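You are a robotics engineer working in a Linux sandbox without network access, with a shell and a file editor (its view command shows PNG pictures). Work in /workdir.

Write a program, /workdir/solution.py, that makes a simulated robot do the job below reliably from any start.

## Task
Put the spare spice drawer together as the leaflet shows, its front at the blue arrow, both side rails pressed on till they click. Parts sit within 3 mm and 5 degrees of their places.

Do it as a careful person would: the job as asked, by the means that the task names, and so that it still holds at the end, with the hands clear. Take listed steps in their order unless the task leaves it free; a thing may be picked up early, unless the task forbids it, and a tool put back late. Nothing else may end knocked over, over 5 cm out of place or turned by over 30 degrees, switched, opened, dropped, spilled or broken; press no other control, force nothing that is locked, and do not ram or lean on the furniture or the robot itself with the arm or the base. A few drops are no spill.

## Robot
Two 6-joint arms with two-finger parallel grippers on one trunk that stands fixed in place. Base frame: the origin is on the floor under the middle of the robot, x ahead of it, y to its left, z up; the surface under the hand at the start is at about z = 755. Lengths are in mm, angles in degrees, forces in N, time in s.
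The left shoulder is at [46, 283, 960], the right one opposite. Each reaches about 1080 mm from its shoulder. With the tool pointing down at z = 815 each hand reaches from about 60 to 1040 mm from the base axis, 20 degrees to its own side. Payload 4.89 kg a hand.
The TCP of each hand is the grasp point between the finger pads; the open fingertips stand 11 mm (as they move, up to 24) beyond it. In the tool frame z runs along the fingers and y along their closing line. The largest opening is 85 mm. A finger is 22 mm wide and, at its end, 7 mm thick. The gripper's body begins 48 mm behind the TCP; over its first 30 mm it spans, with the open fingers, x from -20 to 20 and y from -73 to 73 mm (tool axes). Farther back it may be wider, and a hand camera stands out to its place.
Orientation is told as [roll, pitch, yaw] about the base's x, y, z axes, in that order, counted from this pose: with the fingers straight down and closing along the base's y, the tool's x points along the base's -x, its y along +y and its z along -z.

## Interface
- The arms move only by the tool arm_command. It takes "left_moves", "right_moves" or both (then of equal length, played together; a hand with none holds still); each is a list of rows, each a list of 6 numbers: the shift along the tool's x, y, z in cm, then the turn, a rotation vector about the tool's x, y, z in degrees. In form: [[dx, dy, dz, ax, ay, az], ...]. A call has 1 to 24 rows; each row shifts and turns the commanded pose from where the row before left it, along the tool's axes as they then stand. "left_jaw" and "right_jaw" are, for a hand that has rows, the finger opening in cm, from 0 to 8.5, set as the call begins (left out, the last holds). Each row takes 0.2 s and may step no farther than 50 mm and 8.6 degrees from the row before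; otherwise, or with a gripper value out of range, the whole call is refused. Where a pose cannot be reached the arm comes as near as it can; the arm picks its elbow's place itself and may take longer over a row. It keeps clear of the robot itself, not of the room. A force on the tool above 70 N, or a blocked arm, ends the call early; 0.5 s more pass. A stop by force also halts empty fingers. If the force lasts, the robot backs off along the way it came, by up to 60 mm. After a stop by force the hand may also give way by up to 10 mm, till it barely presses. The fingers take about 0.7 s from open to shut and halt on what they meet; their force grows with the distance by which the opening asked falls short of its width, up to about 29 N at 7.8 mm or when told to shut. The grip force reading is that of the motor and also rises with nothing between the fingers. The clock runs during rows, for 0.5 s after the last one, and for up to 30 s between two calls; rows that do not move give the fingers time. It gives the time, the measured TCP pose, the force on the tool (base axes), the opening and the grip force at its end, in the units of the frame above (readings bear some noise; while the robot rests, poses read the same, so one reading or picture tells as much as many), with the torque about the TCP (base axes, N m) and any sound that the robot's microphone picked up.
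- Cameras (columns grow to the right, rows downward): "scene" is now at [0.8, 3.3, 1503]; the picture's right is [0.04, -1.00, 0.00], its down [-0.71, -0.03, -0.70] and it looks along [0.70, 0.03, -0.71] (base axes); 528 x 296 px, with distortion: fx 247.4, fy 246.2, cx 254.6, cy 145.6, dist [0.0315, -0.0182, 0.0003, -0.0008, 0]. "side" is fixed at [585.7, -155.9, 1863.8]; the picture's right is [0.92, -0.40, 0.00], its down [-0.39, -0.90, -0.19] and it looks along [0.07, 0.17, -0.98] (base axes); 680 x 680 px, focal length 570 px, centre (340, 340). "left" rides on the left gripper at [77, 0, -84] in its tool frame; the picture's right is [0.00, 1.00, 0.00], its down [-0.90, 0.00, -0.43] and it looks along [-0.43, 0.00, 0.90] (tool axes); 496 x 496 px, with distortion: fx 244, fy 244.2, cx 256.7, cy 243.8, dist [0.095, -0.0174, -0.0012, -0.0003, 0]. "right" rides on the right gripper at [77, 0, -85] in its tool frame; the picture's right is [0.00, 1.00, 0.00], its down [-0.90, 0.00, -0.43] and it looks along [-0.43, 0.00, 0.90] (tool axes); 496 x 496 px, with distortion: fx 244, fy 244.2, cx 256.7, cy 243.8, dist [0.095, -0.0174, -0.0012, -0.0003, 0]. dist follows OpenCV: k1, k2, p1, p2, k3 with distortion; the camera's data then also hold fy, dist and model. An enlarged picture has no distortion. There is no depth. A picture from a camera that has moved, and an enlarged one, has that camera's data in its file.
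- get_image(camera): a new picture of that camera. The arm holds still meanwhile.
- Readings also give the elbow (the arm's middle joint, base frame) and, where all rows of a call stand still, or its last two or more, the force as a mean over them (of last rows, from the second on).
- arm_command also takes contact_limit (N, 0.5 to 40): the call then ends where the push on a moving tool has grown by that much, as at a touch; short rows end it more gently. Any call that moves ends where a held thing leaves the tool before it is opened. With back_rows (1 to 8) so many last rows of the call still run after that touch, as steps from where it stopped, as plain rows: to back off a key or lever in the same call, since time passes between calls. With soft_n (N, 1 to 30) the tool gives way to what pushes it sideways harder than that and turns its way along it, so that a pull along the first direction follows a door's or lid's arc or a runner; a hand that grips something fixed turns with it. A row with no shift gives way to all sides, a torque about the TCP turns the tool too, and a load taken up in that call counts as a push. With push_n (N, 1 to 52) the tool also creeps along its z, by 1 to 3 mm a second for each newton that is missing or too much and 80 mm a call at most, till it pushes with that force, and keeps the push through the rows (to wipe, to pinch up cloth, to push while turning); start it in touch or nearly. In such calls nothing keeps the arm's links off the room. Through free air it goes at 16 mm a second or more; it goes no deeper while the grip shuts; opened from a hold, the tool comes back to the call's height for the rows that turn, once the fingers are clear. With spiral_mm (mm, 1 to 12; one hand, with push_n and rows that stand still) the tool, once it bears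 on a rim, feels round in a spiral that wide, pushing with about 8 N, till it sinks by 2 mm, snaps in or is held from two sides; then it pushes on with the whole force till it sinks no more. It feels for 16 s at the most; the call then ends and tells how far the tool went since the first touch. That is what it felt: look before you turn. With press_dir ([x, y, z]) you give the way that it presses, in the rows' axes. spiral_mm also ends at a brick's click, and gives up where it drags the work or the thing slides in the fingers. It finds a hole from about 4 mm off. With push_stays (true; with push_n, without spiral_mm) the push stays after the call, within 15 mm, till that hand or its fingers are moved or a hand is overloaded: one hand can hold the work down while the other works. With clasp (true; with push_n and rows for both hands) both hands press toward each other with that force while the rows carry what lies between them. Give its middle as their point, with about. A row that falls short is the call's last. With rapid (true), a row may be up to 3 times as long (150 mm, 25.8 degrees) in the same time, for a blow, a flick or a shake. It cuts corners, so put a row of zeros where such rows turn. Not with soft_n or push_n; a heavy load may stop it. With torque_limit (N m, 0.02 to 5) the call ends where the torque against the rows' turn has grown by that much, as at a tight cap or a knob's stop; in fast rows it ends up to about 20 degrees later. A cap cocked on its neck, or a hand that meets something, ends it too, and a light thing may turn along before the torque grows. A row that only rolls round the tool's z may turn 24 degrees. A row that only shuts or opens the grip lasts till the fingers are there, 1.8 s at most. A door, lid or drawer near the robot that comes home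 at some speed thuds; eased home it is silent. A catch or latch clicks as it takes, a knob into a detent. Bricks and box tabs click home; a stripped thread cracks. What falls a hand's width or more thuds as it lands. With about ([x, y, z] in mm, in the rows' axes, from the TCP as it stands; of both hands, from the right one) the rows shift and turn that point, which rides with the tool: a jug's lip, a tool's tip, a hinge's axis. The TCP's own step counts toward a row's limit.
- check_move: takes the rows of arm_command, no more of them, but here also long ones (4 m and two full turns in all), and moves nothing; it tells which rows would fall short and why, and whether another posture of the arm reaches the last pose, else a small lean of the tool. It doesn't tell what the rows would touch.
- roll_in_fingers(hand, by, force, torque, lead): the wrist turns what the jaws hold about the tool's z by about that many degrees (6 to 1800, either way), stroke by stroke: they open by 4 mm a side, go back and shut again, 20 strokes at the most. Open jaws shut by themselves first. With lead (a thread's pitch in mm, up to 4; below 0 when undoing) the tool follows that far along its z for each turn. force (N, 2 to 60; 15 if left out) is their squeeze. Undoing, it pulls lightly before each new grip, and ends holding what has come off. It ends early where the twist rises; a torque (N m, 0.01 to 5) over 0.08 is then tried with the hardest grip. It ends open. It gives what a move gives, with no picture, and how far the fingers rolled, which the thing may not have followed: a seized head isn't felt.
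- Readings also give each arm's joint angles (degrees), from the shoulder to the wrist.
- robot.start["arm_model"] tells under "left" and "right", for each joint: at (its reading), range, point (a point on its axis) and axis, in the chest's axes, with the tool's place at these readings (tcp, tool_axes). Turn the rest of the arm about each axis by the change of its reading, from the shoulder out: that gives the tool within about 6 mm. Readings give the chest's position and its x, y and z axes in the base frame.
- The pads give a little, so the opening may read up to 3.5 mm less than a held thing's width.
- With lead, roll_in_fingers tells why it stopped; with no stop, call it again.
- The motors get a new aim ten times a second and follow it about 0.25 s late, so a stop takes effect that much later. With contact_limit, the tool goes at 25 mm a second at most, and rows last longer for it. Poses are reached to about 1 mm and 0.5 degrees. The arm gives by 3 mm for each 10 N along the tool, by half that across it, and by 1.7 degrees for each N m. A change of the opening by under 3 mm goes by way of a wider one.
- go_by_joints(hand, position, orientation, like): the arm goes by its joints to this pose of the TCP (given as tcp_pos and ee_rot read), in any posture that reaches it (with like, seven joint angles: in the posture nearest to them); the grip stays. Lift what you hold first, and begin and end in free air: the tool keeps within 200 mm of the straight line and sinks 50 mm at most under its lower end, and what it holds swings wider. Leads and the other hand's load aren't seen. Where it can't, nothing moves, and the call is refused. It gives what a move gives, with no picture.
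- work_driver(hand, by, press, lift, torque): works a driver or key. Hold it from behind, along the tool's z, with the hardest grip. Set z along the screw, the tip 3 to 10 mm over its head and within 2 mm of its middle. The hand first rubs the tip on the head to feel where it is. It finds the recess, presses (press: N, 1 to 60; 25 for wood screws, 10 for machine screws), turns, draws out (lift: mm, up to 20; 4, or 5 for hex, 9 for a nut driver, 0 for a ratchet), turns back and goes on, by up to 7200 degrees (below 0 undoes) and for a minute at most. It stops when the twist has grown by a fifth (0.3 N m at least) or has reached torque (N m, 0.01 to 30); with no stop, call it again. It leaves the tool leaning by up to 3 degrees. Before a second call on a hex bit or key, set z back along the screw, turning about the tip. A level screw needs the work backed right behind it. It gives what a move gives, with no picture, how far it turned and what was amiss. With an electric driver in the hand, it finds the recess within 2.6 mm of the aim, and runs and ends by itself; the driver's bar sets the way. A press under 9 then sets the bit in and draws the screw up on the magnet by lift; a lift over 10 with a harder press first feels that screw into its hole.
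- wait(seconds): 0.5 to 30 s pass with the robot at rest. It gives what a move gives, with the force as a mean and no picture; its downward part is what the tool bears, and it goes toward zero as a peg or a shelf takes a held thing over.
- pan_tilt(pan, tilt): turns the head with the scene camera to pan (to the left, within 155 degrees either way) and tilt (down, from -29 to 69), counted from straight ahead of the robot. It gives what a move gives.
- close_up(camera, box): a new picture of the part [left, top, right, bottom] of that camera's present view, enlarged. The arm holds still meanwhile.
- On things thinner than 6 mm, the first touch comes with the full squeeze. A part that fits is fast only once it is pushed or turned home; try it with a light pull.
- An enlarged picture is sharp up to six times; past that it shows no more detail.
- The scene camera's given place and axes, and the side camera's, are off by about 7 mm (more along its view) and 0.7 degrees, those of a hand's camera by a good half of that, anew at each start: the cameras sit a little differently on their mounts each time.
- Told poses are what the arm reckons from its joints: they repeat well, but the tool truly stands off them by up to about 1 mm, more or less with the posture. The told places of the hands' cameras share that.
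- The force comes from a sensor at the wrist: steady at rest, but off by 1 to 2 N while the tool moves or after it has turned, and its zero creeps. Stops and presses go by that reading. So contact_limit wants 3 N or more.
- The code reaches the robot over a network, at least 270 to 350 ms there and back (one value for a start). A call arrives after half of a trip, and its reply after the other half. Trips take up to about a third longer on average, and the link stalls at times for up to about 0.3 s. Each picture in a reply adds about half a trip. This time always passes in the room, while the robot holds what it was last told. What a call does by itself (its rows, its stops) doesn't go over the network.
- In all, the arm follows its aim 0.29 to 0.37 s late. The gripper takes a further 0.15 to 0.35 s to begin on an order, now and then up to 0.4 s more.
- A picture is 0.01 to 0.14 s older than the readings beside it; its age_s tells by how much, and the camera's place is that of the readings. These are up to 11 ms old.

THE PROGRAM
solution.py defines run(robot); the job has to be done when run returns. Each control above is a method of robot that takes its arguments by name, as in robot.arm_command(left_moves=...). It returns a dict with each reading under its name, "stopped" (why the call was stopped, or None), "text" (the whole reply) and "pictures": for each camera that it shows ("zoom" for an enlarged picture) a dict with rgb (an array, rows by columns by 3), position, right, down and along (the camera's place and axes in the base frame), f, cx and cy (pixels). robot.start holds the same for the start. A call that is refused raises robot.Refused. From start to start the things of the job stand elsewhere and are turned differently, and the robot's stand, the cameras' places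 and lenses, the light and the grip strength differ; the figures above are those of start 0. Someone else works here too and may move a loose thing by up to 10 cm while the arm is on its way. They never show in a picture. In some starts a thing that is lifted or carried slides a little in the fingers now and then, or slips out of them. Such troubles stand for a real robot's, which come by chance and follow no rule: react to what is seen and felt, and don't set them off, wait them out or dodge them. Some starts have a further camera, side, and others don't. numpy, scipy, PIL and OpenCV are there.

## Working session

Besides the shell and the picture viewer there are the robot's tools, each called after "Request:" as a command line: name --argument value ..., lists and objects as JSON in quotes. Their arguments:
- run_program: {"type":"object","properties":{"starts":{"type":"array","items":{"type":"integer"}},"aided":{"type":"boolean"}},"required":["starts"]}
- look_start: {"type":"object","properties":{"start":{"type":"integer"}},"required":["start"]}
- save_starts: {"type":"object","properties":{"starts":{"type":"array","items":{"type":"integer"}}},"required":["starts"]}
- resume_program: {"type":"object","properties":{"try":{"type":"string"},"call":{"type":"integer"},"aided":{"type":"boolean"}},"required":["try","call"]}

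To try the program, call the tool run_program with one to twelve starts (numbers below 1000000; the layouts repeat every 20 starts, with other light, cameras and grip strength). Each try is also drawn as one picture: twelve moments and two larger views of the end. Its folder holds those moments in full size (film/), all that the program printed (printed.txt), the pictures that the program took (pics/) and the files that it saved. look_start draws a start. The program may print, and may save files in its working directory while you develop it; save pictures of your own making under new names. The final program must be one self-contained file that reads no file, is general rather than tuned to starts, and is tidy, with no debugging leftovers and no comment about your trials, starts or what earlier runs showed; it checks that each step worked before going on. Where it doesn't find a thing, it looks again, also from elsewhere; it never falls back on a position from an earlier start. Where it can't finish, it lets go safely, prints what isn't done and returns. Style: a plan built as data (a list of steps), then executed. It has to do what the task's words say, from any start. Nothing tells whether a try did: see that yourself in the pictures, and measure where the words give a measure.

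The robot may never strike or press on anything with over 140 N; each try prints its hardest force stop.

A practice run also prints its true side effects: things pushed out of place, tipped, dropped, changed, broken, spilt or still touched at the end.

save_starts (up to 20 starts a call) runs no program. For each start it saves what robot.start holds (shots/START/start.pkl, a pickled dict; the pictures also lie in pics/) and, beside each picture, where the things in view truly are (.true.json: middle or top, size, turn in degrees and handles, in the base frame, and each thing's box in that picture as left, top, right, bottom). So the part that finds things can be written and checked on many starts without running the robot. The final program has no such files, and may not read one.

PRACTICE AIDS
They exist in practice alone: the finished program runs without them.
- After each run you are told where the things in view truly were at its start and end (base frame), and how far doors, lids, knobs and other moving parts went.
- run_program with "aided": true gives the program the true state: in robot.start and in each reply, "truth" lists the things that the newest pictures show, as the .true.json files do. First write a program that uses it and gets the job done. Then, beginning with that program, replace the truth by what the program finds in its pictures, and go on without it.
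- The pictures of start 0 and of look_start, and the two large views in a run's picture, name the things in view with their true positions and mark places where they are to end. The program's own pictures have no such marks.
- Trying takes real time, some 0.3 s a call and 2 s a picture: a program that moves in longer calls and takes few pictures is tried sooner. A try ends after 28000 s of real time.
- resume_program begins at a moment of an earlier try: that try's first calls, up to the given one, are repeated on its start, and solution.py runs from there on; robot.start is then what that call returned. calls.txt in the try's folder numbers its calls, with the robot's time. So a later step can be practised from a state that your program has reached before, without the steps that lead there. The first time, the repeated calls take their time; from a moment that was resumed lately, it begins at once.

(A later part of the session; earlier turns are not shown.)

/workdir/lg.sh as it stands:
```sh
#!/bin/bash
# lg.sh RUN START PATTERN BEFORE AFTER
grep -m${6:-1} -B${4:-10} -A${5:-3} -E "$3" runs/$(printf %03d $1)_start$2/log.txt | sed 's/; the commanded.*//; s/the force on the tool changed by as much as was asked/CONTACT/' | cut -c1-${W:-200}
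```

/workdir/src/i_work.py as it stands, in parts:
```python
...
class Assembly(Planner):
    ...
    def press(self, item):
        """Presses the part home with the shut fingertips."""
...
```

```bash
cd /workdir; W=230 ./lg.sh 29 34 "CHAOS drop" 2 60 | grep -v "^#.*locate" | head -90
```

```text
  c36 t134 L n11 {'contact_limit': 8} [827.8, 348.7, 810.8] [-0.2, 0.1, -83.8] F [0.4, -0.5, 0.1] w 31.20
  c37 t136 L n4 {'jaw': 0.0} [827.8, 348.7, 810.9] [-0.2, 0.1, -83.7] F [0.2, -0.2, 0.5] w 13.20
CHAOS drop back panel 5 11
  c38 t138 L n5  [827.6, 348.7, 857.5] [-0.2, 0.1, -83.8] F [0.5, 0.0, -1.6] w 13.20
      truth back panel [827.0, 350.0, 837.0] -84.00 0
  c39 t140 L n6 {'jaw': 3.8} [827.7, 348.6, 895.0] [-0.2, 0.1, -83.8] F [0.3, -0.4, -0.7] w 38.40
      truth back panel [849.0, 353.0, 775.0] -88.00 90
  c40 t143 L n8 {'jaw': 0.0} [827.5, 348.5, 913.3] [-0.2, 0.1, -83.8] F [0.6, -0.4, -0.9] w 0.00
PRINT While trying to fit the back panel: the part has left the left hand
  c41 t149 L n22 {'jaw': 8.5} [450.4, 520.1, 1059.8] [-0.1, -0.1, 0.0] F [2.6, -1.3, -0.8] w 85.20
#28 402s settle base [719.67 21.14 754.82 0.00 0.00 -17.58] True M(0.75 0.49) M(0.76 0.49) M(0.76 0.49) M(0.76 0.49)
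  c44 t154 L n11 {'jaw': 8.5} [790.4, 374.0, 1013.7] [0.0, -12.8, -34.8] F [1.1, -0.9, -0.8] w 85.20
  c46 t160 R n21 {'jaw': 8.5} [630.6, 295.5, 992.4] [-0.4, -42.9, 15.1] F [-0.6, 0.9, 0.0] w 85.20
#29 432s settle back panel [827.92 350.89 766.68 0.21 -3.30 2.28] False M(0.20 0.06) M(0.27 0.08) M(0.25 0.07) M(0.20 0.07)
#30 518s settle back panel [878.42 353.31 772.32 -80.66 -89.92 82.74] True M(0.06 0.02) M(0.67 0.54) M(0.75 0.54) M(0.67 0.54) M(0.67 0.54) M(0.68 0.54) M(0.58 0.51) M(0.73 0.53) M(0.73 0.53) M(0.73 0.53) M(0.75 0.54) M(0.58 0.51)
#31 519s doubt -2.17
#32 546s settle back panel [878.39 353.37 772.34 -28.83 -89.96 30.95] True M(0.79 0.60)
#33 547s doubt -11.21
#34 579s hold back panel left 18 [15.00 104.01 29.00 84.22 -37.50 -37.50]
  c51 t207 L n24 {'jaw': 7.6} [844.6, 493.6, 827.5] [-0.1, 42.3, 91.9] F [7.2, -5.2, -2.1] w 76.50
  c52 t209 L n1 {'jaw': 7.6} [844.5, 493.6, 827.6] [-0.1, 42.3, 91.8] F [6.3, -5.2, -1.9] w 76.50
#35 600s settle back panel [877.13 353.75 772.91 -2.46 -89.74 4.74] True M(0.79 0.60)
#36 600s doubt -11.67
  c56 t212 L n3 {'jaw': 7.6} [843.0, 483.5, 817.0] [0.6, 42.0, 92.7] F [6.8, -4.7, -2.1] w 76.50
  c57 t215 L n11 {'contact_limit': 8} [843.9, 456.3, 787.5] [-0.1, 42.0, 92.2] F [-0.7, -0.2, -0.6] w 76.50
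  c58 t217 L n4 {'jaw': 0.0} [843.9, 456.4, 787.7] [-0.1, 42.0, 92.3] F [-0.3, -0.2, -0.1] w 58.00
  c59 t221 L n12  [844.1, 456.6, 886.5] [-0.1, 41.9, 92.3] F [0.0, -0.4, -1.5] w 58.00
      truth back panel [849.0, 352.0, 874.0] -87.00 90
#37 630s relay back panel left [15.00 104.01 29.00 84.22 -37.50 -37.50] [-2.50 0.00 50.49 127.28 -127.28 0.00] [804.46 200.21 921.06 42.28 -18.83 45.45]
  c60 t231 R n21  [449.9, -520.1, 1059.3] [0.0, 0.1, 0.1] F [-0.3, 0.8, 0.3] w 85.20
  c61 t236 L n18  [736.9, 237.3, 998.4] [45.3, 0.1, 179.9] F [0.4, 0.3, -0.1] w 58.00
      truth back panel [806.0, 182.0, 942.0] -33.00 135
  c62 t242 R n24 {'jaw': 3.1} [685.5, -91.0, 1016.5] [-2.8, -29.9, 95.5] F [0.3, 1.0, 2.7] w 31.20
  c63 t246 R n14 {'jaw': 3.1} [803.7, 123.4, 994.4] [-36.4, -28.2, 147.2] F [0.8, 1.4, 2.0] w 31.20
#38 695s settle back panel [66.25 -29.51 81.35 -90.85 47.43 -1.61] True M(0.48 0.39) M(0.48 0.39) M(0.36 0.10) M(0.43 0.15) M(0.35 0.13) M(0.48 0.39) M(0.34 0.09) M(0.37 0.11)
#39 695s doubt -0.22
  c67 t254 R n4 {'jaw': 3.1} [802.9, 135.1, 984.5] [-36.9, -28.5, 147.5] F [0.3, 2.3, 2.2] w 31.20
  c68 t257 R n12 {'contact_limit': 8} [802.8, 164.5, 955.3] [-36.6, -28.8, 147.0] F [0.2, -0.4, -0.5] w 31.20
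  c69 t260 R n4 {'jaw': 0.0} [803.1, 164.5, 955.5] [-36.3, -29.1, 146.5] F [2.6, 0.4, 0.7] w 13.20
      truth back panel [804.0, 180.0, 940.0] -35.00 135
  c70 t262 L n4 {'jaw': 6.6} [736.9, 237.1, 998.4] [45.2, 0.2, 179.9] F [-0.4, 0.4, 0.7] w 66.00
  c71 t264 L n6  [737.2, 276.2, 1037.5] [45.2, 0.2, 179.9] F [0.1, -0.3, 0.1] w 66.00
  c72 t270 L n24 {'jaw': 8.5} [540.5, 443.5, 1053.6] [-8.3, 11.4, 53.2] F [-2.0, 1.2, -0.2] w 85.20
  c73 t274 L n13 {'jaw': 8.5} [450.5, 519.9, 1061.1] [0.0, 0.1, 0.0] F [-3.4, 2.8, 0.9] w 85.20
  c74 t278 R n17  [803.0, -5.4, 912.7] [0.0, 0.1, 72.2] F [1.0, -0.4, -0.6] w 13.20
      truth back panel [803.0, -6.0, 891.0] -108.00 180
  c75 t284 L n20 {'jaw': 8.5} [743.9, 162.8, 972.9] [0.1, -47.8, -69.8] F [-6.1, 3.5, 0.0] w 85.20
#40 772s settle back panel [0.87 2.88 50.28 -179.58 0.12 -89.73] True M(0.28 0.07) M(0.59 0.35) M(0.59 0.34) M(0.59 0.35) M(0.37 0.08) M(0.53 0.20) M(0.60 0.34) M(0.60 0.34)
#41 772s doubt 2.87
#42 772s settle base [719.90 21.31 754.83 0.00 -0.00 -17.59] True M(0.75 0.70)
#43 773s watch back panel [1.30 2.99 -7.76 0.41 0.27 -89.75] M(0.61 0.32) [-5.73 -1.72 157.36 -179.69 0.71 -0.41]
  c79 t296 R n24  [808.0, -7.6, 882.9] [-1.7, -75.5, 73.3] F [-1.8, -1.6, 0.5] w 12.80 the right forearm leant on something, up to 26 N stops so far: 1 stopped in row 13 (right hand): the arm was blocked (forearm on something outs
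      truth back panel [815.0, 13.0, 877.0] -107.00 104
      truth side rail [693.0, -262.0, 789.0] -4.00 10
PRINT While trying to fit the back panel: stopped in row 13 (right hand): the arm was blocked (forearm on something outside)
  c80 t299 R n11  [808.3, -7.4, 970.2] [-1.6, -75.4, 73.2] F [-0.9, -1.5, -0.5] w 12.80 stops so far: 1
      truth back panel [815.0, 13.0, 964.0] -107.00 104
      truth side rail [692.0, -261.0, 785.0] -5.00 4
  c81 t304 L n19 {'jaw': 8.5} [448.0, 518.5, 1060.8] [0.3, 0.1, 0.1] F [-3.9, 2.5, 1.1] w 85.20 stops so far: 1
#44 812s settle base [719.93 21.41 754.84 0.01 -0.01 -17.58] True M(0.76 0.50) M(0.76 0.50)
  c84 t310 L n16 {'jaw': 8.5} [774.6, 111.0, 1178.1] [0.1, -27.7, -69.6] F [-6.4, 3.3, 0.6] w 85.20 stops so far: 1
#45 848s settle back panel [0.42 2.99 -7.20 0.17 -0.18 -90.05] True M(0.51 0.39) M(0.51 0.39) M(0.51 0.39) M(0.40 0.12) M(0.51 0.39) M(0.51 0.40) M(0.28 0.12) M(0.27 0.13)
#46 849s doubt 0.47
```

```bash
cd /workdir; sed -n '/^#46 /,$p' runs/029_start34/log.txt | sed 's/; the commanded.*//; s/the force on the tool changed by as much as was asked/CONTACT/' | cut -c1-210 | head -60
```

```text
#46 849s doubt 0.47
  c86 t321 R n17  [808.7, -5.8, 913.7] [-0.2, 0.2, 72.5] F [0.4, -1.4, -2.0] w 12.80 stops so far: 1
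      truth back panel [809.0, -7.0, 892.0] -108.00 180
  c87 t323 L n7 {'jaw': 8.5} [745.1, 163.3, 974.0] [0.1, -48.0, -70.0] F [-6.1, 3.1, 0.0] w 85.20 stops so far: 1
#47 891s settle back panel [0.95 3.08 50.92 -179.61 0.11 -89.75] True M(0.57 0.32) M(0.57 0.31) M(0.47 0.20) M(0.41 0.24) M(0.57 0.32) M(0.44 0.17) M(0.57 0.31) M(0.48 0.15)
#48 891s doubt 9.72
#49 891s settle base [719.86 21.48 754.84 0.01 -0.01 -17.58] True M(0.74 0.67)
#50 892s watch back panel [1.37 3.21 -6.97 0.40 0.28 -89.79] M(0.60 0.33) [-0.52 -0.72 157.94 -179.81 0.17 -0.74]
  c91 t336 R n24  [812.7, -7.8, 890.1] [-4.1, -77.5, 76.2] F [-1.4, -1.7, -0.7] w 12.80 the right forearm leant on something, up to 66 N hardest press of base, trunk or arm so far: 72 N stops so far: 2 stopped 
      truth back panel [819.0, 13.0, 885.0] -104.00 102
      truth bar handle [817.0, -262.0, 793.0] -93.00 4
      truth side rail [708.0, -264.0, 795.0] -11.00 28
      truth side rail [739.0, -259.0, 780.0] -2.00 0
PRINT While trying to fit the back panel: stopped in row 13 (right hand): the arm was blocked (forearm on something outside)
  c92 t339 R n11  [812.5, -5.9, 969.8] [-5.4, -77.4, 77.5] F [-1.4, -1.5, -0.4] w 12.80 the right forearm leant on something, up to 6 N hardest press of base, trunk or arm so far: 72 N stops so far: 2
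      truth back panel [819.0, 14.0, 965.0] -103.00 102
      truth side rail [709.0, -262.0, 787.0] -18.00 19
  c93 t344 L n20 {'jaw': 8.5} [450.0, 520.1, 1059.0] [0.1, -0.1, 0.2] F [-3.9, 2.5, 0.6] w 85.20 hardest press of base, trunk or arm so far: 72 N stops so far: 2
  c94 t348 R n15  [589.2, -130.3, 970.5] [-6.3, -77.7, 18.4] F [-1.8, -1.0, -3.5] w 12.80 hardest press of base, trunk or arm so far: 72 N stops so far: 2
      truth back panel [610.0, -126.0, 965.0] -162.00 102
  c95 t354 R n24 {'contact_limit': 5} [591.3, -129.2, 876.8] [-6.4, -77.7, 18.4] F [-0.4, 0.5, -0.8] w 12.80 hardest press of base, trunk or arm so far: 72 N stops so far: 2
      truth back panel [613.0, -125.0, 872.0] -162.00 102
  c96 t356 R n5 {'contact_limit': 5} [591.4, -129.0, 861.6] [-6.4, -77.8, 18.4] F [-0.2, -0.6, 2.2] w 12.80 hardest press of base, trunk or arm so far: 72 N stops so far: 2
      truth back panel [613.0, -125.0, 856.0] -162.00 102
  c97 t358 R n4 {'jaw': 2.1} [591.2, -129.3, 860.6] [-5.8, -77.3, 17.8] F [-0.3, -0.7, -0.6] w 21.20 hardest press of base, trunk or arm so far: 72 N stops so far: 2
      truth back panel [593.0, -131.0, 853.0] -171.00 90
  c98 t360 R n6  [538.8, -140.1, 873.0] [-5.8, -77.3, 17.8] F [0.4, 0.2, -0.4] w 21.20 hardest press of base, trunk or arm so far: 72 N stops so far: 2
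      truth back panel [593.0, -131.0, 852.0] 107.00 90
  c99 t362 R n4  [491.4, -150.4, 884.4] [-5.8, -77.3, 17.8] F [0.1, -0.2, -0.4] w 21.20 hardest press of base, trunk or arm so far: 72 N stops so far: 2
  c100 t364 R n4  [490.9, -150.5, 914.7] [-5.8, -77.3, 17.8] F [0.0, -0.3, -0.9] w 21.20 hardest press of base, trunk or arm so far: 72 N stops so far: 2
  c101 t366 L n3  [450.2, 520.0, 1060.0] [0.1, -0.1, 0.2] F [-5.0, 2.7, 0.8] w 85.20 hardest press of base, trunk or arm so far: 72 N stops so far: 2
PRINT While trying to fit the back panel: the right arm finds no clear way
  c102 t370 L n3  [450.2, 520.0, 1059.9] [0.1, -0.1, 0.2] F [-4.5, 3.0, 0.6] w 85.20 hardest press of base, trunk or arm so far: 72 N stops so far: 2
PRINT While trying to fit the back panel: the right arm finds no clear way
  c103 t373 L n3  [450.2, 520.0, 1059.9] [0.1, -0.1, 0.2] F [-4.4, 2.8, 0.4] w 85.20 hardest press of base, trunk or arm so far: 72 N stops so far: 2
PRINT While trying to fit the back panel: the right arm finds no clear way
  c104 t377 L n3  [450.2, 520.0, 1059.9] [0.1, -0.1, 0.2] F [-4.8, 3.1, 0.6] w 85.20 hardest press of base, trunk or arm so far: 72 N stops so far: 2
PRINT While trying to fit the back panel: the right arm finds no clear way
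  c105 t380 L n3  [449.1, 520.0, 1060.3] [0.1, -0.1, 0.2] F [-4.5, 3.1, 0.8] w 85.20 hardest press of base, trunk or arm so far: 72 N stops so far: 2
PRINT While trying to take the hands away: the right arm finds no clear way
  c106 t383 L n3  [450.2, 519.8, 1060.2] [0.1, -0.1, -0.3] F [-4.9, 2.8, 1.0] w 85.20 hardest press of base, trunk or arm so far: 72 N stops so far: 2
PRINT While trying to take the hands away: the right arm finds no clear way
  c107 t387 L n3  [450.2, 519.8, 1060.2] [0.1, -0.1, -0.3] F [-4.7, 3.0, 0.8] w 85.20 hardest press of base, trunk or arm so far: 72 N stops so far: 2
PRINT While trying to take the hands away: the right arm finds no clear way
  c108 t390 L n3  [449.4, 520.0, 1059.9] [-0.3, 0.3, 0.1] F [-3.8, 2.7, -0.1] w 85.20 hardest press of base, trunk or arm so far: 72 N stops so far: 2
PRINT While trying to take the hands away: the right arm finds no clear way
PRINT Not done: fit the back panel; fit the drawer front; fit the lengthwise divider; fit the rear cross divider; fit the middle cross divider; fit the front cross divider; fit the left side rail; fit the right
END 1016s
```

```bash
cd /workdir; cat src/g_see.py src/e_parts.py
```

```text
# ---------------------------------------------------------------------------------- finding things

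ON_TABLE = np.array([1, 1, 0, 0, 0, 1.0])
ANY_WAY = np.ones(6)
SWIVELS = from_twist(np.outer(np.arange(0, 360, 3), np.r_[0 * Y, Y]))      # turns about a part's bar
SEARCH_RADIUS = 130
TABLE_AREA = np.array(list(itertools.product((400, 1050), (-560, 620), (755, 875))))
TABLE_TILES = np.array(list(itertools.product((570, 830), (-390, -130, 130, 390), [775])))


def freedom_of(body):
    return ANY_WAY if body.name in ITEMS else ON_TABLE


def good(found):
    return found.share > 0.45 and found.weakest > 0.2


def sure(found):
    return found.share > 0.65 and found.weakest > 0.5


class Lookout(Workplace):
    """Finds the things and keeps track of them."""

    def __init__(self, robot):
        super().__init__(robot)
        head = told_pose(robot.start["pictures"]["scene"])
        self.head = Camera(robot, "scene", Frame(head, anchor=head), (6, 6, 10, 0.7, 0.7, 0.7))
        self.cameras = [arm.camera for arm in self.arms] + [self.head]
        self.calibrated, self.doubts = False, {}
        self.angles = itertools.cycle([(35, 65), (70, 50), (0, 85), (10, 45)])

    def shoot(self, points, margin, cameras=None):
        views = []
        for camera in cameras or self.cameras:
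            blinds = [b for arm in self.arms for b in arm.bodies()[:2 if camera is arm.camera else 3]]
            views.append(camera.shoot(points, blinds, margin))
        if not any(views):
            raise Blocked("no camera has the place in view")
        return [view for view in views if view]

    def look_at(self, spot, radius):
        """Pictures of a spot from the head and the free hands, from other angles each time."""
        heading, dip = next(self.angles)
        views = self.shoot(spot[None], radius, [self.head])
        avoid = self.holder.bodies() if self.holder else ()
        for arm in sorted(self.arms, key=lambda arm: -arm.side * spot[1]):
            if not arm.held:
                with suppress(Blocked):
                    self.travel(arm, self.viewpoint(arm, spot, -heading * arm.side, dip, 330, avoid), 85)
                    views += self.shoot(spot[None], radius, [arm.camera])
                avoid = arm.bodies()
        return views

    def balance(self, view):
        """Takes the camera's white from the table."""
        points = grid_poses(np.arange(550, 900, 12), np.arange(-450, 500, 12), [0], self.table.local)[:, :3, 3]
        tones = view.tones_at(points[view.sees(points, self.scene)])
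        if len(tones) > 20:
            view.camera.white = np.median(tones[tones[:, 2] >= np.percentile(tones[:, 2], 30)], 0)

    # ---- matching

    def try_pose(self, body, views, T):
        """Fits the body to the views from the pose T; tells how well it matches."""
        body.put(T, body.parent)
        group = with_riders(body, self.scene)
        fit(views, group, self.scene, {body: 3 * freedom_of(body) + 0.002}, (1.2, 0.6))
        centres, radii = spheres_of([body])
        inside = np.min([t.gaps(centres, 0 * radii) for t in self.scene + [self.table] if t not in group], 0) < -1
        return match(views, body, self.scene) if inside.mean() < 0.4 else Match()

    def settle(self, body, views, guesses, slack, breadth=24):
        """Puts the body at the best pose that the guesses lead to, if that matches well; tells if it does."""
        before = body.world
        results = [(self.try_pose(body, views, guesses[0]), body.world, 0.04)]

        def best():
            return max(results, key=lambda result: result[0].share + result[0].weakest / 3 + result[2])[:2]

        def try_out(poses, reach, count):
            if not sure(best()[0]):
                poses = search(body, views, self.scene, poses, reach, freedom_of(body), count)
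                results.extend([(self.try_pose(body, views, T), body.world, 0) for T in poses[:count // 8]])

        try_out(guesses, slack, breadth)
        if body.name in ITEMS and ITEMS[body.name].kind.round:
            try_out(best()[1] @ SWIVELS, 1.5, 24)
        found, T = best()
        body.put(T, body.parent)
        note("settle", body, views, self.scene, good(found), *[r[0] for r in results])
        if not good(found):
            body.put(before, body.parent)
        elif body in self.doubts:
            self.weigh_twin(body, views, found)
        return good(found)

    def weigh_twin(self, part, views, found):
        """Turns the part's pose over if the pictures since it was lost speak more for that way up."""
        before = part.local
        part.local = before @ ITEMS[part.name].kind.twin
        doubt = self.doubts[part] + match(views, part, self.scene).evidence - found.evidence
        note("doubt", None, [], [], doubt)
        self.doubts[part] = -abs(doubt)
        if doubt <= 0:
            part.local = before

    def confirm(self, body, views, spread=3):
        """Tells whether the body is about where it is thought to be, and corrects its pose."""
        guesses = poses_around(body.world, spread * freedom_of(body) * [1, 1, 0.6, 0.4, 0.7, 0.4], 250 * spread)
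        return self.settle(body, views, guesses, max(2, spread / 2))

    def see_in_hand(self, arm, views):
        """Tells whether the held part is seen in the fingers, and corrects its pose there."""
        part, pads = arm.held, arm.tool.world @ pose(z=12)
        guesses = poses_around(pads, (9, 1, 12, 1.5, 10, 1.5), 5000) @ inv(pads) @ part.world
        return self.settle(part, views, guesses, 4, 60)

    def refine(self, views, spreads):
        """Fits bodies together with the poses of the cameras that see them."""
        stands = {view.stand: STAND_SPREAD for view in views}
        fit(views, list(spreads), self.scene, {**spreads, **stands}, (0.8, 0.35))

    # ---- searching

    def resting_poses(self, part, spot):
        """Poses in which the part could lie about the spot, on the table or on other things."""
        cell, half = 4, SEARCH_RADIUS + 140
        steps = np.arange(-half, half + 1, cell)
        ground = grid_poses(spot[0] + steps, spot[1] + steps, [0], self.table.local)[:, :3, 3]
        eye = spot + 1e5 * Z
        drop = np.min([thing.cast(eye, ground - eye, -1) for thing in self.scene if thing is not part], 0).clip(max=1)
        relief = (eye[2] + drop * (self.level - eye[2])).reshape(len(steps), -1)
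        places = np.array(list(itertools.product(np.linspace(-SEARCH_RADIUS, SEARCH_RADIUS, 19), repeat=2)))
        centres, radii = (field[spread_over(len(field), 80)] for field in part.shape.spheres)
        stances = [pose(pitch=pitch) for pitch in range(0, 360, 45)]
        if np.ptp(part.shape.bounds[:, 1]) < 60:
            stances.append(pose(roll=90))
        poses = []
        for stance, yaw in itertools.product(stances, range(0, 360, 10)):
            tipped = np.array([pose(roll=tip, yaw=yaw) for tip in (0, -7, 7, -15, 15, -24, 24, -36, 36)])
            tipped = tipped @ stance @ pose(*-part.shape.bounds.mean(0))
            points = np.array([apply(T, centres) for T in tipped])[:, None]
            cells = np.rint((points[..., :2] + places[:, None] + half) / cell).astype(int)
            heights = (relief[cells[..., 1], cells[..., 0]] + radii - points[..., 2]).max(2)
            lowest = tipped[heights.argmin(0)]
            lowest[:, :3, 3] += np.c_[places + spot[:2], heights.min(0)]
            poses.append(lowest[heights.min(0) < self.level + 120])
        return np.concatenate(poses)

    def discover(self, body, views, spot):
        """Searches the views for a thing that has moved, about the spot; tells whether it is there."""
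        if freedom_of(body) is ON_TABLE:
            steps = np.linspace(-SEARCH_RADIUS, SEARCH_RADIUS, 19)
            rest = shifted(body.world, body.world[:3, 3] * [-1, -1, 0])
            guesses = grid_poses(spot[0] + steps, spot[1] + steps, range(-63, 64, 7), rest)
            return self.settle(body, views, guesses, 9, 40)
        return self.try_place(body, views, self.resting_poses(body, spot), 8, 300)

    def try_place(self, part, views, guesses, slack, breadth=24):
        """Tells whether the guesses lead to the part, and moves it there if a closer look bears that out."""
        before = part.local, part.parent
        part.put(guesses[0])
        if ITEMS[part.name].kind.twin is not None:
            self.doubts[part] = 0
        if self.settle(part, views, guesses, slack, breadth):
            views = views + self.shoot(part.corners, 25)
            if self.confirm(part, views) and match(views, part, self.scene).firmness > 0.4:
                self.refine(views, {part: 2 * ANY_WAY})
                return True
        part.local, part.parent = before
        return False

    def find(self, body, likely=()):
        """Looks for a thing at its last pose and the likely ones, around there, and then all over the table."""
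        near = np.r_[(body.middle if body in self.scene else body.last_seen)[:2], self.level + 25]
        for spot in [near, near] + sorted(TABLE_TILES, key=lambda tile: norm(tile - near)):
            views = self.look_at(spot, SEARCH_RADIUS + 70)
            places = [poses_around(T, 2 * ANY_WAY, 500) for T in likely if norm(T[:3, 3] - spot) < SEARCH_RADIUS + 70]
            if (body in self.scene and self.confirm(body, views)
                    or any(self.try_place(body, views, guesses, 2) for guesses in places)
                    or self.discover(body, views, spot)):
                return
        raise Trouble("the %s is nowhere to be seen" % body.name)

    # ---- the first look

    def survey(self):
        """Finds the base, the racks and the leaflet roughly, with the head's camera."""
        for arm in self.arms:
            high = shifted(arm.aim, Z * max(0, arm.rest[2, 3] - arm.aim[2, 3]))
            arm.move(straight(arm.aim, high, 45) + arm.swing(high, arm.rest, 45), jaw=85)
        for thing in self.things.values():
            thing.lose(TABLE_AREA.mean(0))
        for item in ITEMS.values():
            if item.rack:
                self.things[item.name].local, self.things[item.name].parent = item.slot, self.things[item.rack]
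        views = self.shoot(TABLE_AREA, 15, [self.head])
        self.balance(views[0])
        flat, leaning, xs = self.table.local, self.table.local @ LEAFLET_STANCE, np.arange(460, 930, 20)
        for body, guesses in ((self.racks[0], grid_poses(xs, range(60, 560, 20), range(-50, 51, 10), flat)),
                              (self.racks[1], grid_poses(xs, range(-540, -60, 20), range(-50, 51, 10), flat)),
                              (self.base, grid_poses(xs, range(-200, 260, 20), range(-90, 90, 10), flat)),
                              (self.leaflet, grid_poses(xs + 180, range(-100, 460, 20), range(-18, 19, 6), leaning))):
            body.put(guesses[0])
            body.put(search(body, views, self.scene, guesses, 12, ON_TABLE, 40)[0])
            note("table", body, views, self.scene)

    def calibration_view(self, camera):
        """A picture of the base, with the camera's pose shifted so that the base's rough pose fits it."""
        base, rough = self.base, self.base.local
        view = self.shoot(base.corners, 35, [camera])[0]
        self.balance(view)
        guesses = poses_around(rough, (12, 12, 3, 0, 0, 2), 1500)
        base.local = search(base, [view], self.scene, guesses, 5, np.array([1, 1, 1, 0.1, 0.1, 1]))[0]
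        fit([view], [base], self.scene, {base: (20, 20, 20, 1, 1, 3)}, (2, 1.5, 1, 0.5))
        note("calib", base, [view], self.scene, match([view], base, self.scene))
        seen = good(match([view], base, self.scene))
        view.stand = Frame(rough @ inv(base.local) @ view.stand.local, anchor=view.stand.anchor)
        base.local = rough
        return [view] if seen else []

    def find_base(self, name):
        """Finds the base and its front, and from several looks at it how the cameras truly sit."""
        self.survey()
        leaflet_views = self.shoot(self.leaflet.corners, 40, [self.head])
        base, views = self.things[name], self.calibration_view(self.head)
        for arm, (heading, dip) in itertools.product(self.arms, ((15, 50), (-20, 88), (-75, 48))):
            self.travel(arm, self.viewpoint(arm, base.middle, heading * arm.side, dip, 330))
            views += self.calibration_view(arm.camera)
        if len(views) < 6 or views[0].camera is not self.head:
            raise Trouble("the base is not seen clearly")
        spreads = {base: (30, 30, 2, 0.003, 0.003, 5)}
        spreads.update({view.stand: STAND_SPREAD for view in views})
        spreads.update({view.camera.mount: view.camera.spread for view in views})
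        fit(views, [base], self.scene, spreads)
        ends = [base.local, base.local @ pose(yaw=180)]
        arrows = np.array([apply(T, BLUE_ARROW) for T in ends])
        blue = np.sum([view.is_colour("blue", view.tones_at(arrows)) for view in views], 0)
        base.local = ends[np.argmax(blue)]
        note("calibrated", base, views, self.scene, blue, match(views, base, self.scene),
             max(gap(view.stand.anchor, view.stand.local)[0] for view in views), *[to_twist(c.mount.local) for c in self.cameras])
        if not good(match(views, base, self.scene)) or max(gap(v.stand.anchor, v.stand.local)[0] for v in views) > 3.5:
            raise Trouble("the looks at the base do not agree")
        if np.ptp(blue) < 2:
            raise Trouble("the blue arrow is not seen")
        self.calibrated, self.table.local = True, pose(z=base.local[2, 3])
        for rack in self.racks:
            rack.local[2, 3] = self.level
        xs, ys = self.leaflet.local[:2, 3:] + np.arange(-48, 49, 6)
        guesses = grid_poses(xs, ys, range(-18, 19, 2), self.table.local @ LEAFLET_STANCE)
        self.leaflet.put(search(self.leaflet, leaflet_views, self.scene, guesses, 4, ON_TABLE, 40)[0])
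        note("leaflet", self.leaflet, leaflet_views, self.scene, match(leaflet_views, self.leaflet, self.scene))

    def inspect_rack(self, name):
        """Finds a rack and the parts on it exactly."""
        rack = self.things[name]
        arm = self.arms[self.racks.index(rack)]
        self.travel(arm, self.viewpoint(arm, rack.middle, 0, 72, 380))
        views = self.shoot(rack.corners, 70, [arm.camera])
        self.travel(arm, arm.rest)
        views += self.shoot(rack.corners, 70, [arm.camera, self.head])
        if not self.confirm(rack, views, 10):
            self.find(rack)
            raise Trouble("the %s was not at its place" % name)
        parts = [self.things[item.name] for item in ITEMS.values() if item.rack == name]
        for part in [part for part in parts if part not in self.scene or not self.confirm(part, views)]:
            if not self.discover(part, views, rack.middle):
                self.find(part)

    def find_clip(self, name):
        """Finds the clip among the red spots in the head's picture, or else by looking around."""
        clip = self.things[name]
        view = self.shoot(TABLE_AREA, 15, [self.head])[0]
        _, _, stats, middles = cv2.connectedComponentsWithStats(view.is_colour("red", view.tones).astype(np.uint8))
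        rays = view.rays(middles)
        depths = (self.level + 15 - view.eye[2]) / rays[:, 2]
        spots, areas = view.eye + rays * depths[:, None], stats[:, cv2.CC_STAT_AREA] * (depths / view.f) ** 2
        likely = (((spots > TABLE_AREA.min(0)) & (spots < TABLE_AREA.max(0))).all(1)
                  & (areas > 100) & (areas < 2500) & view.sees(spots, [self.leaflet]))
        if likely.any():
            spot, steps = spots[np.argmax(areas * likely)], np.arange(-12, 13, 4)
            guesses = grid_poses(spot[0] + steps, spot[1] + steps, range(0, 180, 12), self.table.local)
            clip.put(guesses[0])
            if self.settle(clip, self.shoot(spot[None], 60), guesses, 4, 40):
                return
            clip.lose(spot)
        self.find(clip)


# ---------------------------------------------------------------------------------- the parts

# A grip: the tool's pose in the part's frame, the part's width between the pads, and how poor it is.
Grip = namedtuple("Grip", "tool width cost")
# A kind of part: its model and grips, the spot over which fingertips press on it, the turns that leave it the
# same, whether it is gripped by a round bar, and a turn after which it only looks the same from some sides.
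Kind = namedtuple("Kind", "shape grips spot alike round twin", defaults=(None,))
# A part: its rack and place there, what it goes on and where, how far it slides down to get there,
# and whether it clicks.
Item = namedtuple("Item", "name kind rack slot host seat travel clicks", defaults=(False,))
ONE_WAY, END_FOR_END, UPSIDE_DOWN = [pose()], [pose(), pose(yaw=180)], [pose(), pose(roll=180)]
LEANS = (0, -12, 12, -24, 24, -36, 36, -48, 48)


def grips_at(point, approach, closing, width, depth, cost):
    """Grips whose fingertips reach so far past a point of the surface, at every lean about the closing line."""
    grips = []
    for flip, lean in itertools.product(SIDES, LEANS):
        T = axes_pose(point + approach * depth / 2, approach, flip * np.cross(closing, approach)) @ pose(pitch=lean)
        bite = (depth / 2 - 10 * abs(np.sin(np.radians(lean)))) / np.cos(np.radians(lean))
        grips.append(Grip(T @ pose(z=bite - fingertip(width)), width, cost + abs(lean) * 4 / max(depth, 4)))
    return grips


def pad_area(grip, spans):
    """How much of a pad lies on a block, not counting the block's bevelled ends."""
    pad = apply(grip.tool, list(itertools.product(range(-10, 11), [0], fingertip(grip.width) - np.arange(0.5, 37))))
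    low, high = np.transpose(spans) + [3 * Y, -3 * Y]
    return ((pad > low) & (pad < high)).all(1).sum()


def block_grips(spans, closing, depths, places, cost=0):
    """Grips across a block: from its ends, and from its long sides at these places along it."""
    middle, size = np.mean(spans, 1), np.ptp(spans, 1)
    grips = []
    for approach, (rank, depth) in itertools.product((X, Y, Z, -X, -Y, -Z), enumerate(depths)):
        if approach @ closing == 0:
            for y in (0,) if approach[1] else sorted({s * place for place in places for s in SIDES}):
                point = middle - approach * size / 2 + Y * y
                grips += grips_at(point, approach, closing, size @ closing, depth, cost + 12 * rank + abs(point[1]) / 2)
    return [grip for grip in grips if pad_area(grip, spans) > 15]


def divider_grips(half):
    spans = even(2.5), even(half), (0, 46)
    return block_grips(spans, X, (28, 14), (0, 22, 62)) + block_grips(spans, Z, (12, 4.2, 3), (22, 62), 10)


def back_grips():
    spans = even(4), even(97.5), (0, 58)
    return (grips_at(np.array([-2.5, 0, 58]), -Z, X, 13, 32, 0) + block_grips(spans, X, (28, 14), (26, 62))
            + block_grips(spans, Z, (14, 7, 5), (26, 62), 10))


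def front_grips():
    return (block_grips(((-27, -11), even(122), (-7, 80)), X, (27, 14), (0, 43, 85))
            + block_grips(((-27, 4), even(97.5), (0, 48)), X, (24, 12), (22, 62), 10)
            + block_grips(((-11, 4), even(88), (0, 48)), Z, (12,), (0, 43, 70), 10))


def bar_grips():
    return block_grips((even(6), even(84.5), even(6)), X, (22, 16, 11, 9.5), (0, 20, 38))


def clip_grips():
    spans = even(11.5), even(23), (0, 22)
    return (block_grips(spans, X, (18, 10), (0, 12)) + block_grips(spans, Y, (18, 10), (0,), 5)
            + block_grips(spans, Z, (18, 10), (0, 12), 10))


BACK = Kind(back_shape(), back_grips(), (0, 0, 29), ONE_WAY, False, pose(z=58, roll=180))
FRONT = Kind(front_shape(), front_grips(), (-19, 0, 73), ONE_WAY, False)
LENGTHWISE = Kind(lengthwise_shape(), divider_grips(85.5), (0, 0, 23), END_FOR_END, False)
CROSS = Kind(cross_shape(), divider_grips(97.5), (0, 0, 23), END_FOR_END, False)
RAIL = Kind(rail_shape(), bar_grips(), (0, 0, 0), END_FOR_END, True)
HANDLE = Kind(handle_shape(), bar_grips(), (0, 0, 0), UPSIDE_DOWN, True)
CLIP = Kind(clip_shape(), clip_grips(), (0, 0, 18), END_FOR_END, False)
FRONT_TIPPED = pose(9, 0, 46, pitch=27) @ pose(-9, 0, -46)      # lying on its inner side, it tips so when pressed

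# The parts in the leaflet's order.
ITEMS = {item.name: item for item in [
    Item("back panel", BACK, "panel rack", pose(110.5, 0, 6), "base", pose(90, 0, 8), 50),
    Item("drawer front", FRONT, "fittings rack", pose(115.5, 0, 13), "base", pose(-90.2, 0, 8), 57),
    Item("lengthwise divider", LENGTHWISE, "panel rack", pose(55, 0, 6), "base", pose(0, 0, 8, yaw=90), 58),
    Item("rear cross divider", CROSS, "panel rack", pose(-110, 0, 6), "base", pose(43, 0, 8), 50),
    Item("middle cross divider", CROSS, "panel rack", pose(-55, 0, 6), "base", pose(0, 0, 8), 50),
    Item("front cross divider", CROSS, "panel rack", pose(0, 0, 6), "base", pose(-43, 0, 8), 50),
    Item("left side rail", RAIL, "fittings rack", pose(-115, 0, 37), "base", pose(0, 104, 78, yaw=90), 9, True),
    Item("right side rail", RAIL, "fittings rack", pose(-65, 0, 37), "base", pose(0, -104, 78, yaw=90), 9, True),
    Item("bar handle", HANDLE, "fittings rack", pose(-7.5, 0, 37, pitch=-4), "drawer front", pose(-57, 0, 65.5), 27),
    Item("label clip", CLIP, None, None, "drawer front", pose(-19, 0, 62), 22),
]}
LEAFLET_STANCE = pose(z=5, pitch=30)
BLUE_ARROW = np.array([-64.0, -48.0, 8.0])      # on the base's floor, next to the front
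```

```bash
cd /workdir; cat src/b_models.py src/f_place.py
```

```text
def even(half):
    return -half, half


def base_shape():
    """The base: x runs from its front to its back, z is up.  The parts' axes follow suit."""
    boxes = [Box(even(100), even(98), (0, 8), "white")]
    for s in SIDES:
        boxes += [Box(even(100), (98 * s, 110 * s), (0, 58), "dark"),
                  Box((-94, 100), (110 * s, 117 * s), (20.5, 39), "metal")]
        for x, half in ((-90, 4.5), (-43, 3), (0, 3), (43, 3), (90, 4.5)):
            boxes += [Box((x + t * half, x + t * (half + 4)), (93 * s, 98 * s), (8, 54), "dark") for t in SIDES]
    return Shape(boxes, marks=[circle(np.array([60 * t, 104 * s, 58]), Z, 3.5) for s in SIDES for t in SIDES])


def back_shape():
    ribs = [Box((-9, -4), (3 * s, 7 * s), (0, 46), "white") for s in SIDES]
    return Shape([Box(even(4), even(97.5), (0, 58), "white")] + ribs)


def front_shape():
    face = (-27, -11)
    boxes = [Box(even(4), even(97.5), (0, 48), "dark"), Box((-11, -4), even(88), (0, 48), "black"),
             Box(face, even(25), (-7, 80), "white")]
    for s in SIDES:
        boxes.append(Box((4, 9), (3 * s, 7 * s), (0, 46), "dark"))
        boxes += [Box(face, (a * s, b * s), (-7, top), "white")
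                  for a, b, top in ((25, 59.5, 84), (59.5, 68.5, 62), (68.5, 122, 84))]
    return Shape(boxes)


def lengthwise_shape():
    stops = [-85.5, -46, -40, -3, 3, 40, 46, 85.5]
    return Shape([Box(even(2.5), stops[i:i + 2], (0, 22.5 if i % 2 else 46), "blue") for i in range(7)])


def cross_shape():
    halves = [Box(even(2.5), (3 * s, 97.5 * s), (0, 46), "yellow") for s in SIDES]
    return Shape([Box(even(2.5), even(3), (23.5, 46), "yellow")] + halves)


def rail_shape():
    rods = [Rod((0, -84.5, 0), (0, 84.5, 0), 6, "metal")]
    for s in SIDES:
        rods += [Rod((0, 60 * s, top), (0, 60 * s, foot), radius, "metal")
                 for top, foot, radius in ((0, -20, 5.2), (-19, -28.7, 3))]
    return Shape(rods=rods)


def handle_shape():
    rods = [Rod((0, -84.5, 0), (0, 84.5, 0), 6, "metal")]
    for s in SIDES:
        rods += [Rod((start, 64 * s, 0), (end, 64 * s, 0), radius, "metal")
                 for start, end, radius in ((0, 27, 5), (26, 28, 9), (27, 49, 4), (48, 50, 9))]
    return Shape(rods=rods)


def clip_shape():
    legs = [Box((8.5 * s, 11.5 * s), even(23), (0, 18), "red") for s in SIDES]
    labels = [Box((11.5 * s, 11.7 * s), even(20), (4, 16.5), "label") for s in SIDES]
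    return Shape([Box(even(11.5), even(23), (18, 22), "red")] + labels + legs)


def panel_rack_shape():
    grooves = [(-110, 3.3), (-55, 3.3), (0, 3.3), (55, 3.3), (108, 7.3)]
    stops = [-135] + [x + half * s for x, half in grooves for s in SIDES] + [135]
    return Shape([Box(stops[i:i + 2], even(75), (0, 6 if i % 2 else 14), "wood") for i in range(11)])


def fittings_rack_shape():
    stops, tops = (-135, -39, 22.3, 38.3, 87.5, 105.5, 135), (17, 13, 47, 13, 6, 13)
    return Shape([Box(stops[i:i + 2], even(85), (0, top), "wood") for i, top in enumerate(tops)])


def leaflet_shape():
    rows = [line((0, -201, z), (0, 201, z), -X) for z in (5.5, 93, 181, 268)]
    columns = [line((0, 100.5 * i, 93), (0, 100.5 * i, 268), -X) for i in range(-2, 3)]
    return Shape([Box((0, 2), even(210), (0, 300), "white")], marks=rows + columns)


def fingertip(opening):
    """How far the fingertips stand beyond the TCP at that opening."""
    return np.sqrt(57.5 ** 2 - (opening / 2 - 5.65) ** 2) - 33


@lru_cache(maxsize=None)
def gripper_shape(opening):
    half, tip = opening / 2, fingertip(opening)
    boxes = [Box(even(19), even(38), (-100, -48), "dark")]
    rods = [Rod((0, 0, -90), (0, 0, -200), 39, "dark")]
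    for s in SIDES:
        boxes += [Box(even(11), (half * s, (half + 7) * s), (tip - 37.5, tip), "dark"),
                  Box(even(7.5), ((half + 7) * s, (half + 14) * s), (tip - 42, tip - 5), "dark"),
                  Box(even(13.5), ((half + 2) * s, (half + 31) * s), (tip - 57, tip - 40), "dark")]
        for t in SIDES:
            rods += [Rod((13 * t, 13 * s, -77), (13 * t, (half + 7.5) * s, tip - 37), 7, "dark"),
                     Rod((7 * t, 60 * s, tip - 100), (7 * t, (half + 25.5) * s, tip - 46), 8, "dark")]
    return Shape(boxes, rods)


CAMERA_HOUSING = Shape([Box((64, 98), even(16), (-112, -80), "dark"), Box((36, 70), even(8), (-120, -100), "dark")])


# ---------------------------------------------------------------------------------- moving about

CARRY_HEIGHT = 108      # parts are carried so far above the table, clear of the drawer's front


def spheres_of(bodies):
    return (np.vstack([apply(b.world, b.shape.spheres[0]) for b in bodies]),
            np.concatenate([b.shape.spheres[1] for b in bodies]))


def apart(movers, others):
    """The least gap between two sets of bodies."""
    centres, radii = spheres_of(movers)
    return min(body.gaps(centres, radii).min() for body in others)


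class Workplace:
    """The robot, what it knows of the things on the table, and how it keeps clear of them."""

    def __init__(self, robot):
        self.robot, self.sounds = robot, []
        self.arms = [Arm(robot, name, self.sounds) for name in ("left", "right")]
        self.table = Body("table", Shape([Box((300, 1400), even(900), (-50, 0), "white")]), pose(z=755))
        shapes = {"base": base_shape(), "panel rack": panel_rack_shape(),
                  "fittings rack": fittings_rack_shape(), "leaflet": leaflet_shape()}
        shapes.update({item.name: item.kind.shape for item in ITEMS.values()})
        self.things = {name: Body(name, shape) for name, shape in shapes.items()}
        self.base, self.leaflet = self.things["base"], self.things["leaflet"]
        self.racks = [self.things["panel rack"], self.things["fittings rack"]]

    @property
    def level(self):
        """The height of the table's top."""
        return self.table.local[2, 3]

    @property
    def scene(self):
        """The things whose poses are known."""
        return [thing for thing in self.things.values() if all(f.local is not None for f in thing.chain())]

    @property
    def holder(self):
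        return next((arm for arm in self.arms if arm.held), None)

    def other(self, arm):
        return self.arms[arm is self.arms[0]]

    def clearance(self, movers, but=None):
        """The least gap between the movers and the table or the things on it."""
        return apart(movers, [thing for thing in self.scene if thing is not but] + [self.table])

    def carried(self, shape, T):
        """The pose T of a part, raised to the height at which it is carried."""
        return shifted(T, Z * max(0, self.level + CARRY_HEIGHT - apply(T, shape.corners)[:, 2].min()))

    def way(self, arm, goal, opening):
        """Poses from the arm's aim to goal that keep clear of everything, or None."""
        start, step, other = arm.aim, 30 if arm.held else 45, self.other(arm).bodies()

        def room(T):
            movers = arm.loaded(T, opening)
            return np.array([self.clearance(movers, arm.held), 0.6 * apart(movers, other)])

        def lifted(T, z):
            return shifted(T, Z * max(0, z - T[2, 3]))

        def passable(T, margin):
            wanted = np.min([least + gap(end, T)[0] / 6 for end, least in ends], 0).clip(max=(margin, 20))
            return arm.posture(T).spare > least_spare and (room(T) >= wanted).all()

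        ends = [(T, room(T).clip(max=20) - 2) for T in (start, goal)]
        least_spare = min(0, arm.posture(start).spare) - 6
        if ends[1][1].min() < -2:
            return None
        heights = max(start[2, 3], goal[2, 3]) + np.array([0, 25, 50, 80, 140])
        routes = [[goal]] + [[lifted(start, z), lifted(goal, z), goal] for z in heights]
        for z in self.level + np.array([120, 250]):
            detours = [arm.rest] + [shifted(lifted(T, z), 100 * side * Y) for T in (start, goal) for side in SIDES]
            routes += [[lifted(start, z), detour, lifted(goal, z), goal] for detour in detours]
        backs = [T @ pose(z=-80) for T in (start, goal)]
        routes += [[*backs, goal], [backs[0], arm.rest, backs[1], goal]]
        for margin, route in itertools.product((20, 6), routes):
            poses = [start]
            for T in route:
                if max(gap(poses[-1], T)) > 0.01:
                    poses += arm.swing(poses[-1], T, step)
            if all(passable(T, margin) for a, b in zip(poses, poses[1:]) for T in straight(a, b, 16)):
                return poses[1:]
        return None

    def travel(self, arm, goal, jaw=None):
        """Takes the hand to goal through free air; the other arm makes way if need be."""
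        other, opening = self.other(arm), arm.width if jaw is None else jaw
        if max(*gap(arm.aim, goal), abs(opening - arm.width)) < 3:
            return
        crowded = not other.held and apart(arm.loaded(goal, opening), other.bodies()) < 60
        poses = None if crowded else self.way(arm, goal, opening)
        if poses is None and not other.held:
            other.move(self.way(other, other.rest, other.width) or [])
            poses = self.way(arm, goal, opening)
        if poses is None:
            raise Blocked("the %s arm finds no clear way" % arm.name)
        arm.move(poses, jaw=jaw)

    def viewpoint(self, arm, target, heading, dip, distance, avoid=()):
        """A clear pose from which the hand's camera looks at target, about as wished; else its rest."""
        obstacles = list(avoid) or self.other(arm).bodies(self.other(arm).rest)
        changes = sorted(itertools.product((0, -20, 20, -40, 40, -70, 70), (0, 15, -12, 30, -30), (0, 60, 130, 220)),
                         key=lambda c: abs(c[0]) + 1.5 * abs(c[1]) + c[2] / 3)
        for turn, steeper, farther in changes:
            sight = pose(pitch=dip + steeper, yaw=heading + turn)
            T = sight @ pose(pitch=-78) @ TOOL_DOWN
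            T[:3, 3] = target - sight[:3, 0] * (distance + farther) - T[:3, :3] @ arm.camera.offset[:3, 3]
            if arm.posture(T).spare > 5:
                movers = arm.bodies(T, 85)
                if T[2, 3] > self.level + 150 and self.clearance(movers) > 30 and apart(movers, obstacles) > 65:
                    return T
        return arm.rest

    def lift(self, arm):
        """Raises the held part straight up to the height at which it is carried."""
        arm.go(self.carried(arm.held.shape, arm.aim @ arm.held.local) @ inv(arm.held.local), 10)

    def back_off(self):
        """Draws both hands up out of the work."""
        for arm in sorted(self.arms, key=lambda arm: arm is self.holder):
            if arm.held:
                self.lift(arm)
            elif arm.aim[2, 3] < self.level + 140 or self.clearance(arm.bodies()) < 15:
                arm.follow(straight(arm.aim, arm.aim @ pose(z=-50), 15), pause=0)
                arm.follow(straight(arm.aim, shifted(arm.aim, Z * max(0, self.level + 160 - arm.aim[2, 3]))))

    def park(self):
        """Takes the empty hands to their rest."""
        self.back_off()
        for arm in self.arms:
            if not arm.held:
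                self.travel(arm, arm.rest, 85)
```

```bash
cd /workdir; cat > lx.sh <<'E'
#!/bin/bash
# lx.sh RUN START FROM_PATTERN COUNT
sed -n "/$3/,\$p" runs/$(printf %03d $1)_start$2/log.txt | sed 's/; the commanded.*//; s/the force on the tool changed by as much as was asked/CONTACT/; s/hardest press.*//; s/stops so far.*//; s/ F \[[^]]*\]//' | cut -c1-${W:-170} | head -${4:-50}
E
chmod +x lx.sh; grep -n -E "CHAOS|PRINT" runs/029_start31/log.txt | cut -c1-200; grep -n -E "CHAOS|PRINT" runs/029_start33/log.txt | cut -c1-200
```

```text
1:CHAOS {'back panel': (0, 0.6197233623112006), 'rear cross divider': (0, 0.5759053598304398)}
46:CHAOS drop back panel 6 11
52:PRINT While trying to fit the back panel: the part has left the left hand
206:CHAOS drop rear cross divider 5 11
211:PRINT While trying to fit the rear cross divider: the part has left the left hand
346:PRINT While trying to fit the right side rail: the part has left the right hand
375:PRINT While trying to fit the right side rail: the right side rail does not lie as it seemed to
421:PRINT While trying to fit the right side rail: the right arm fell short
449:PRINT While trying to fit the right side rail: the left arm fell short
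452:PRINT While trying to fit the right side rail: the left arm fell short
529:PRINT While trying to fit the right side rail: the right side rail is not where it was
579:PRINT While trying to fit the right side rail: the left arm fell short
583:PRINT While trying to fit the right side rail: the left arm fell short
604:PRINT Not done: fit the right side rail; fit the bar handle; fit the label clip; look the drawer over; make sure that the back panel is still home; make sure that the drawer front is still home; m
1:CHAOS {'back panel': (0, 0.675784282403283), 'lengthwise divider': (0, 0.5358590745395801), 'bar handle': (0, 0.7976556615433836)}
46:CHAOS drop back panel 6 11
52:PRINT While trying to fit the back panel: the part has left the left hand
156:CHAOS drop lengthwise divider 5 11
161:PRINT While trying to fit the lengthwise divider: the part has left the left hand
353:CHAOS drop bar handle 5 8
359:PRINT While trying to fit the bar handle: the part has left the right hand
386:PRINT While trying to fit the bar handle: the left arm finds no clear way
393:PRINT While trying to fit the bar handle: the left arm finds no clear way
455:PRINT While trying to fit the label clip: the label clip does not lie as it seemed to
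522:PRINT The drawer is put together.
```

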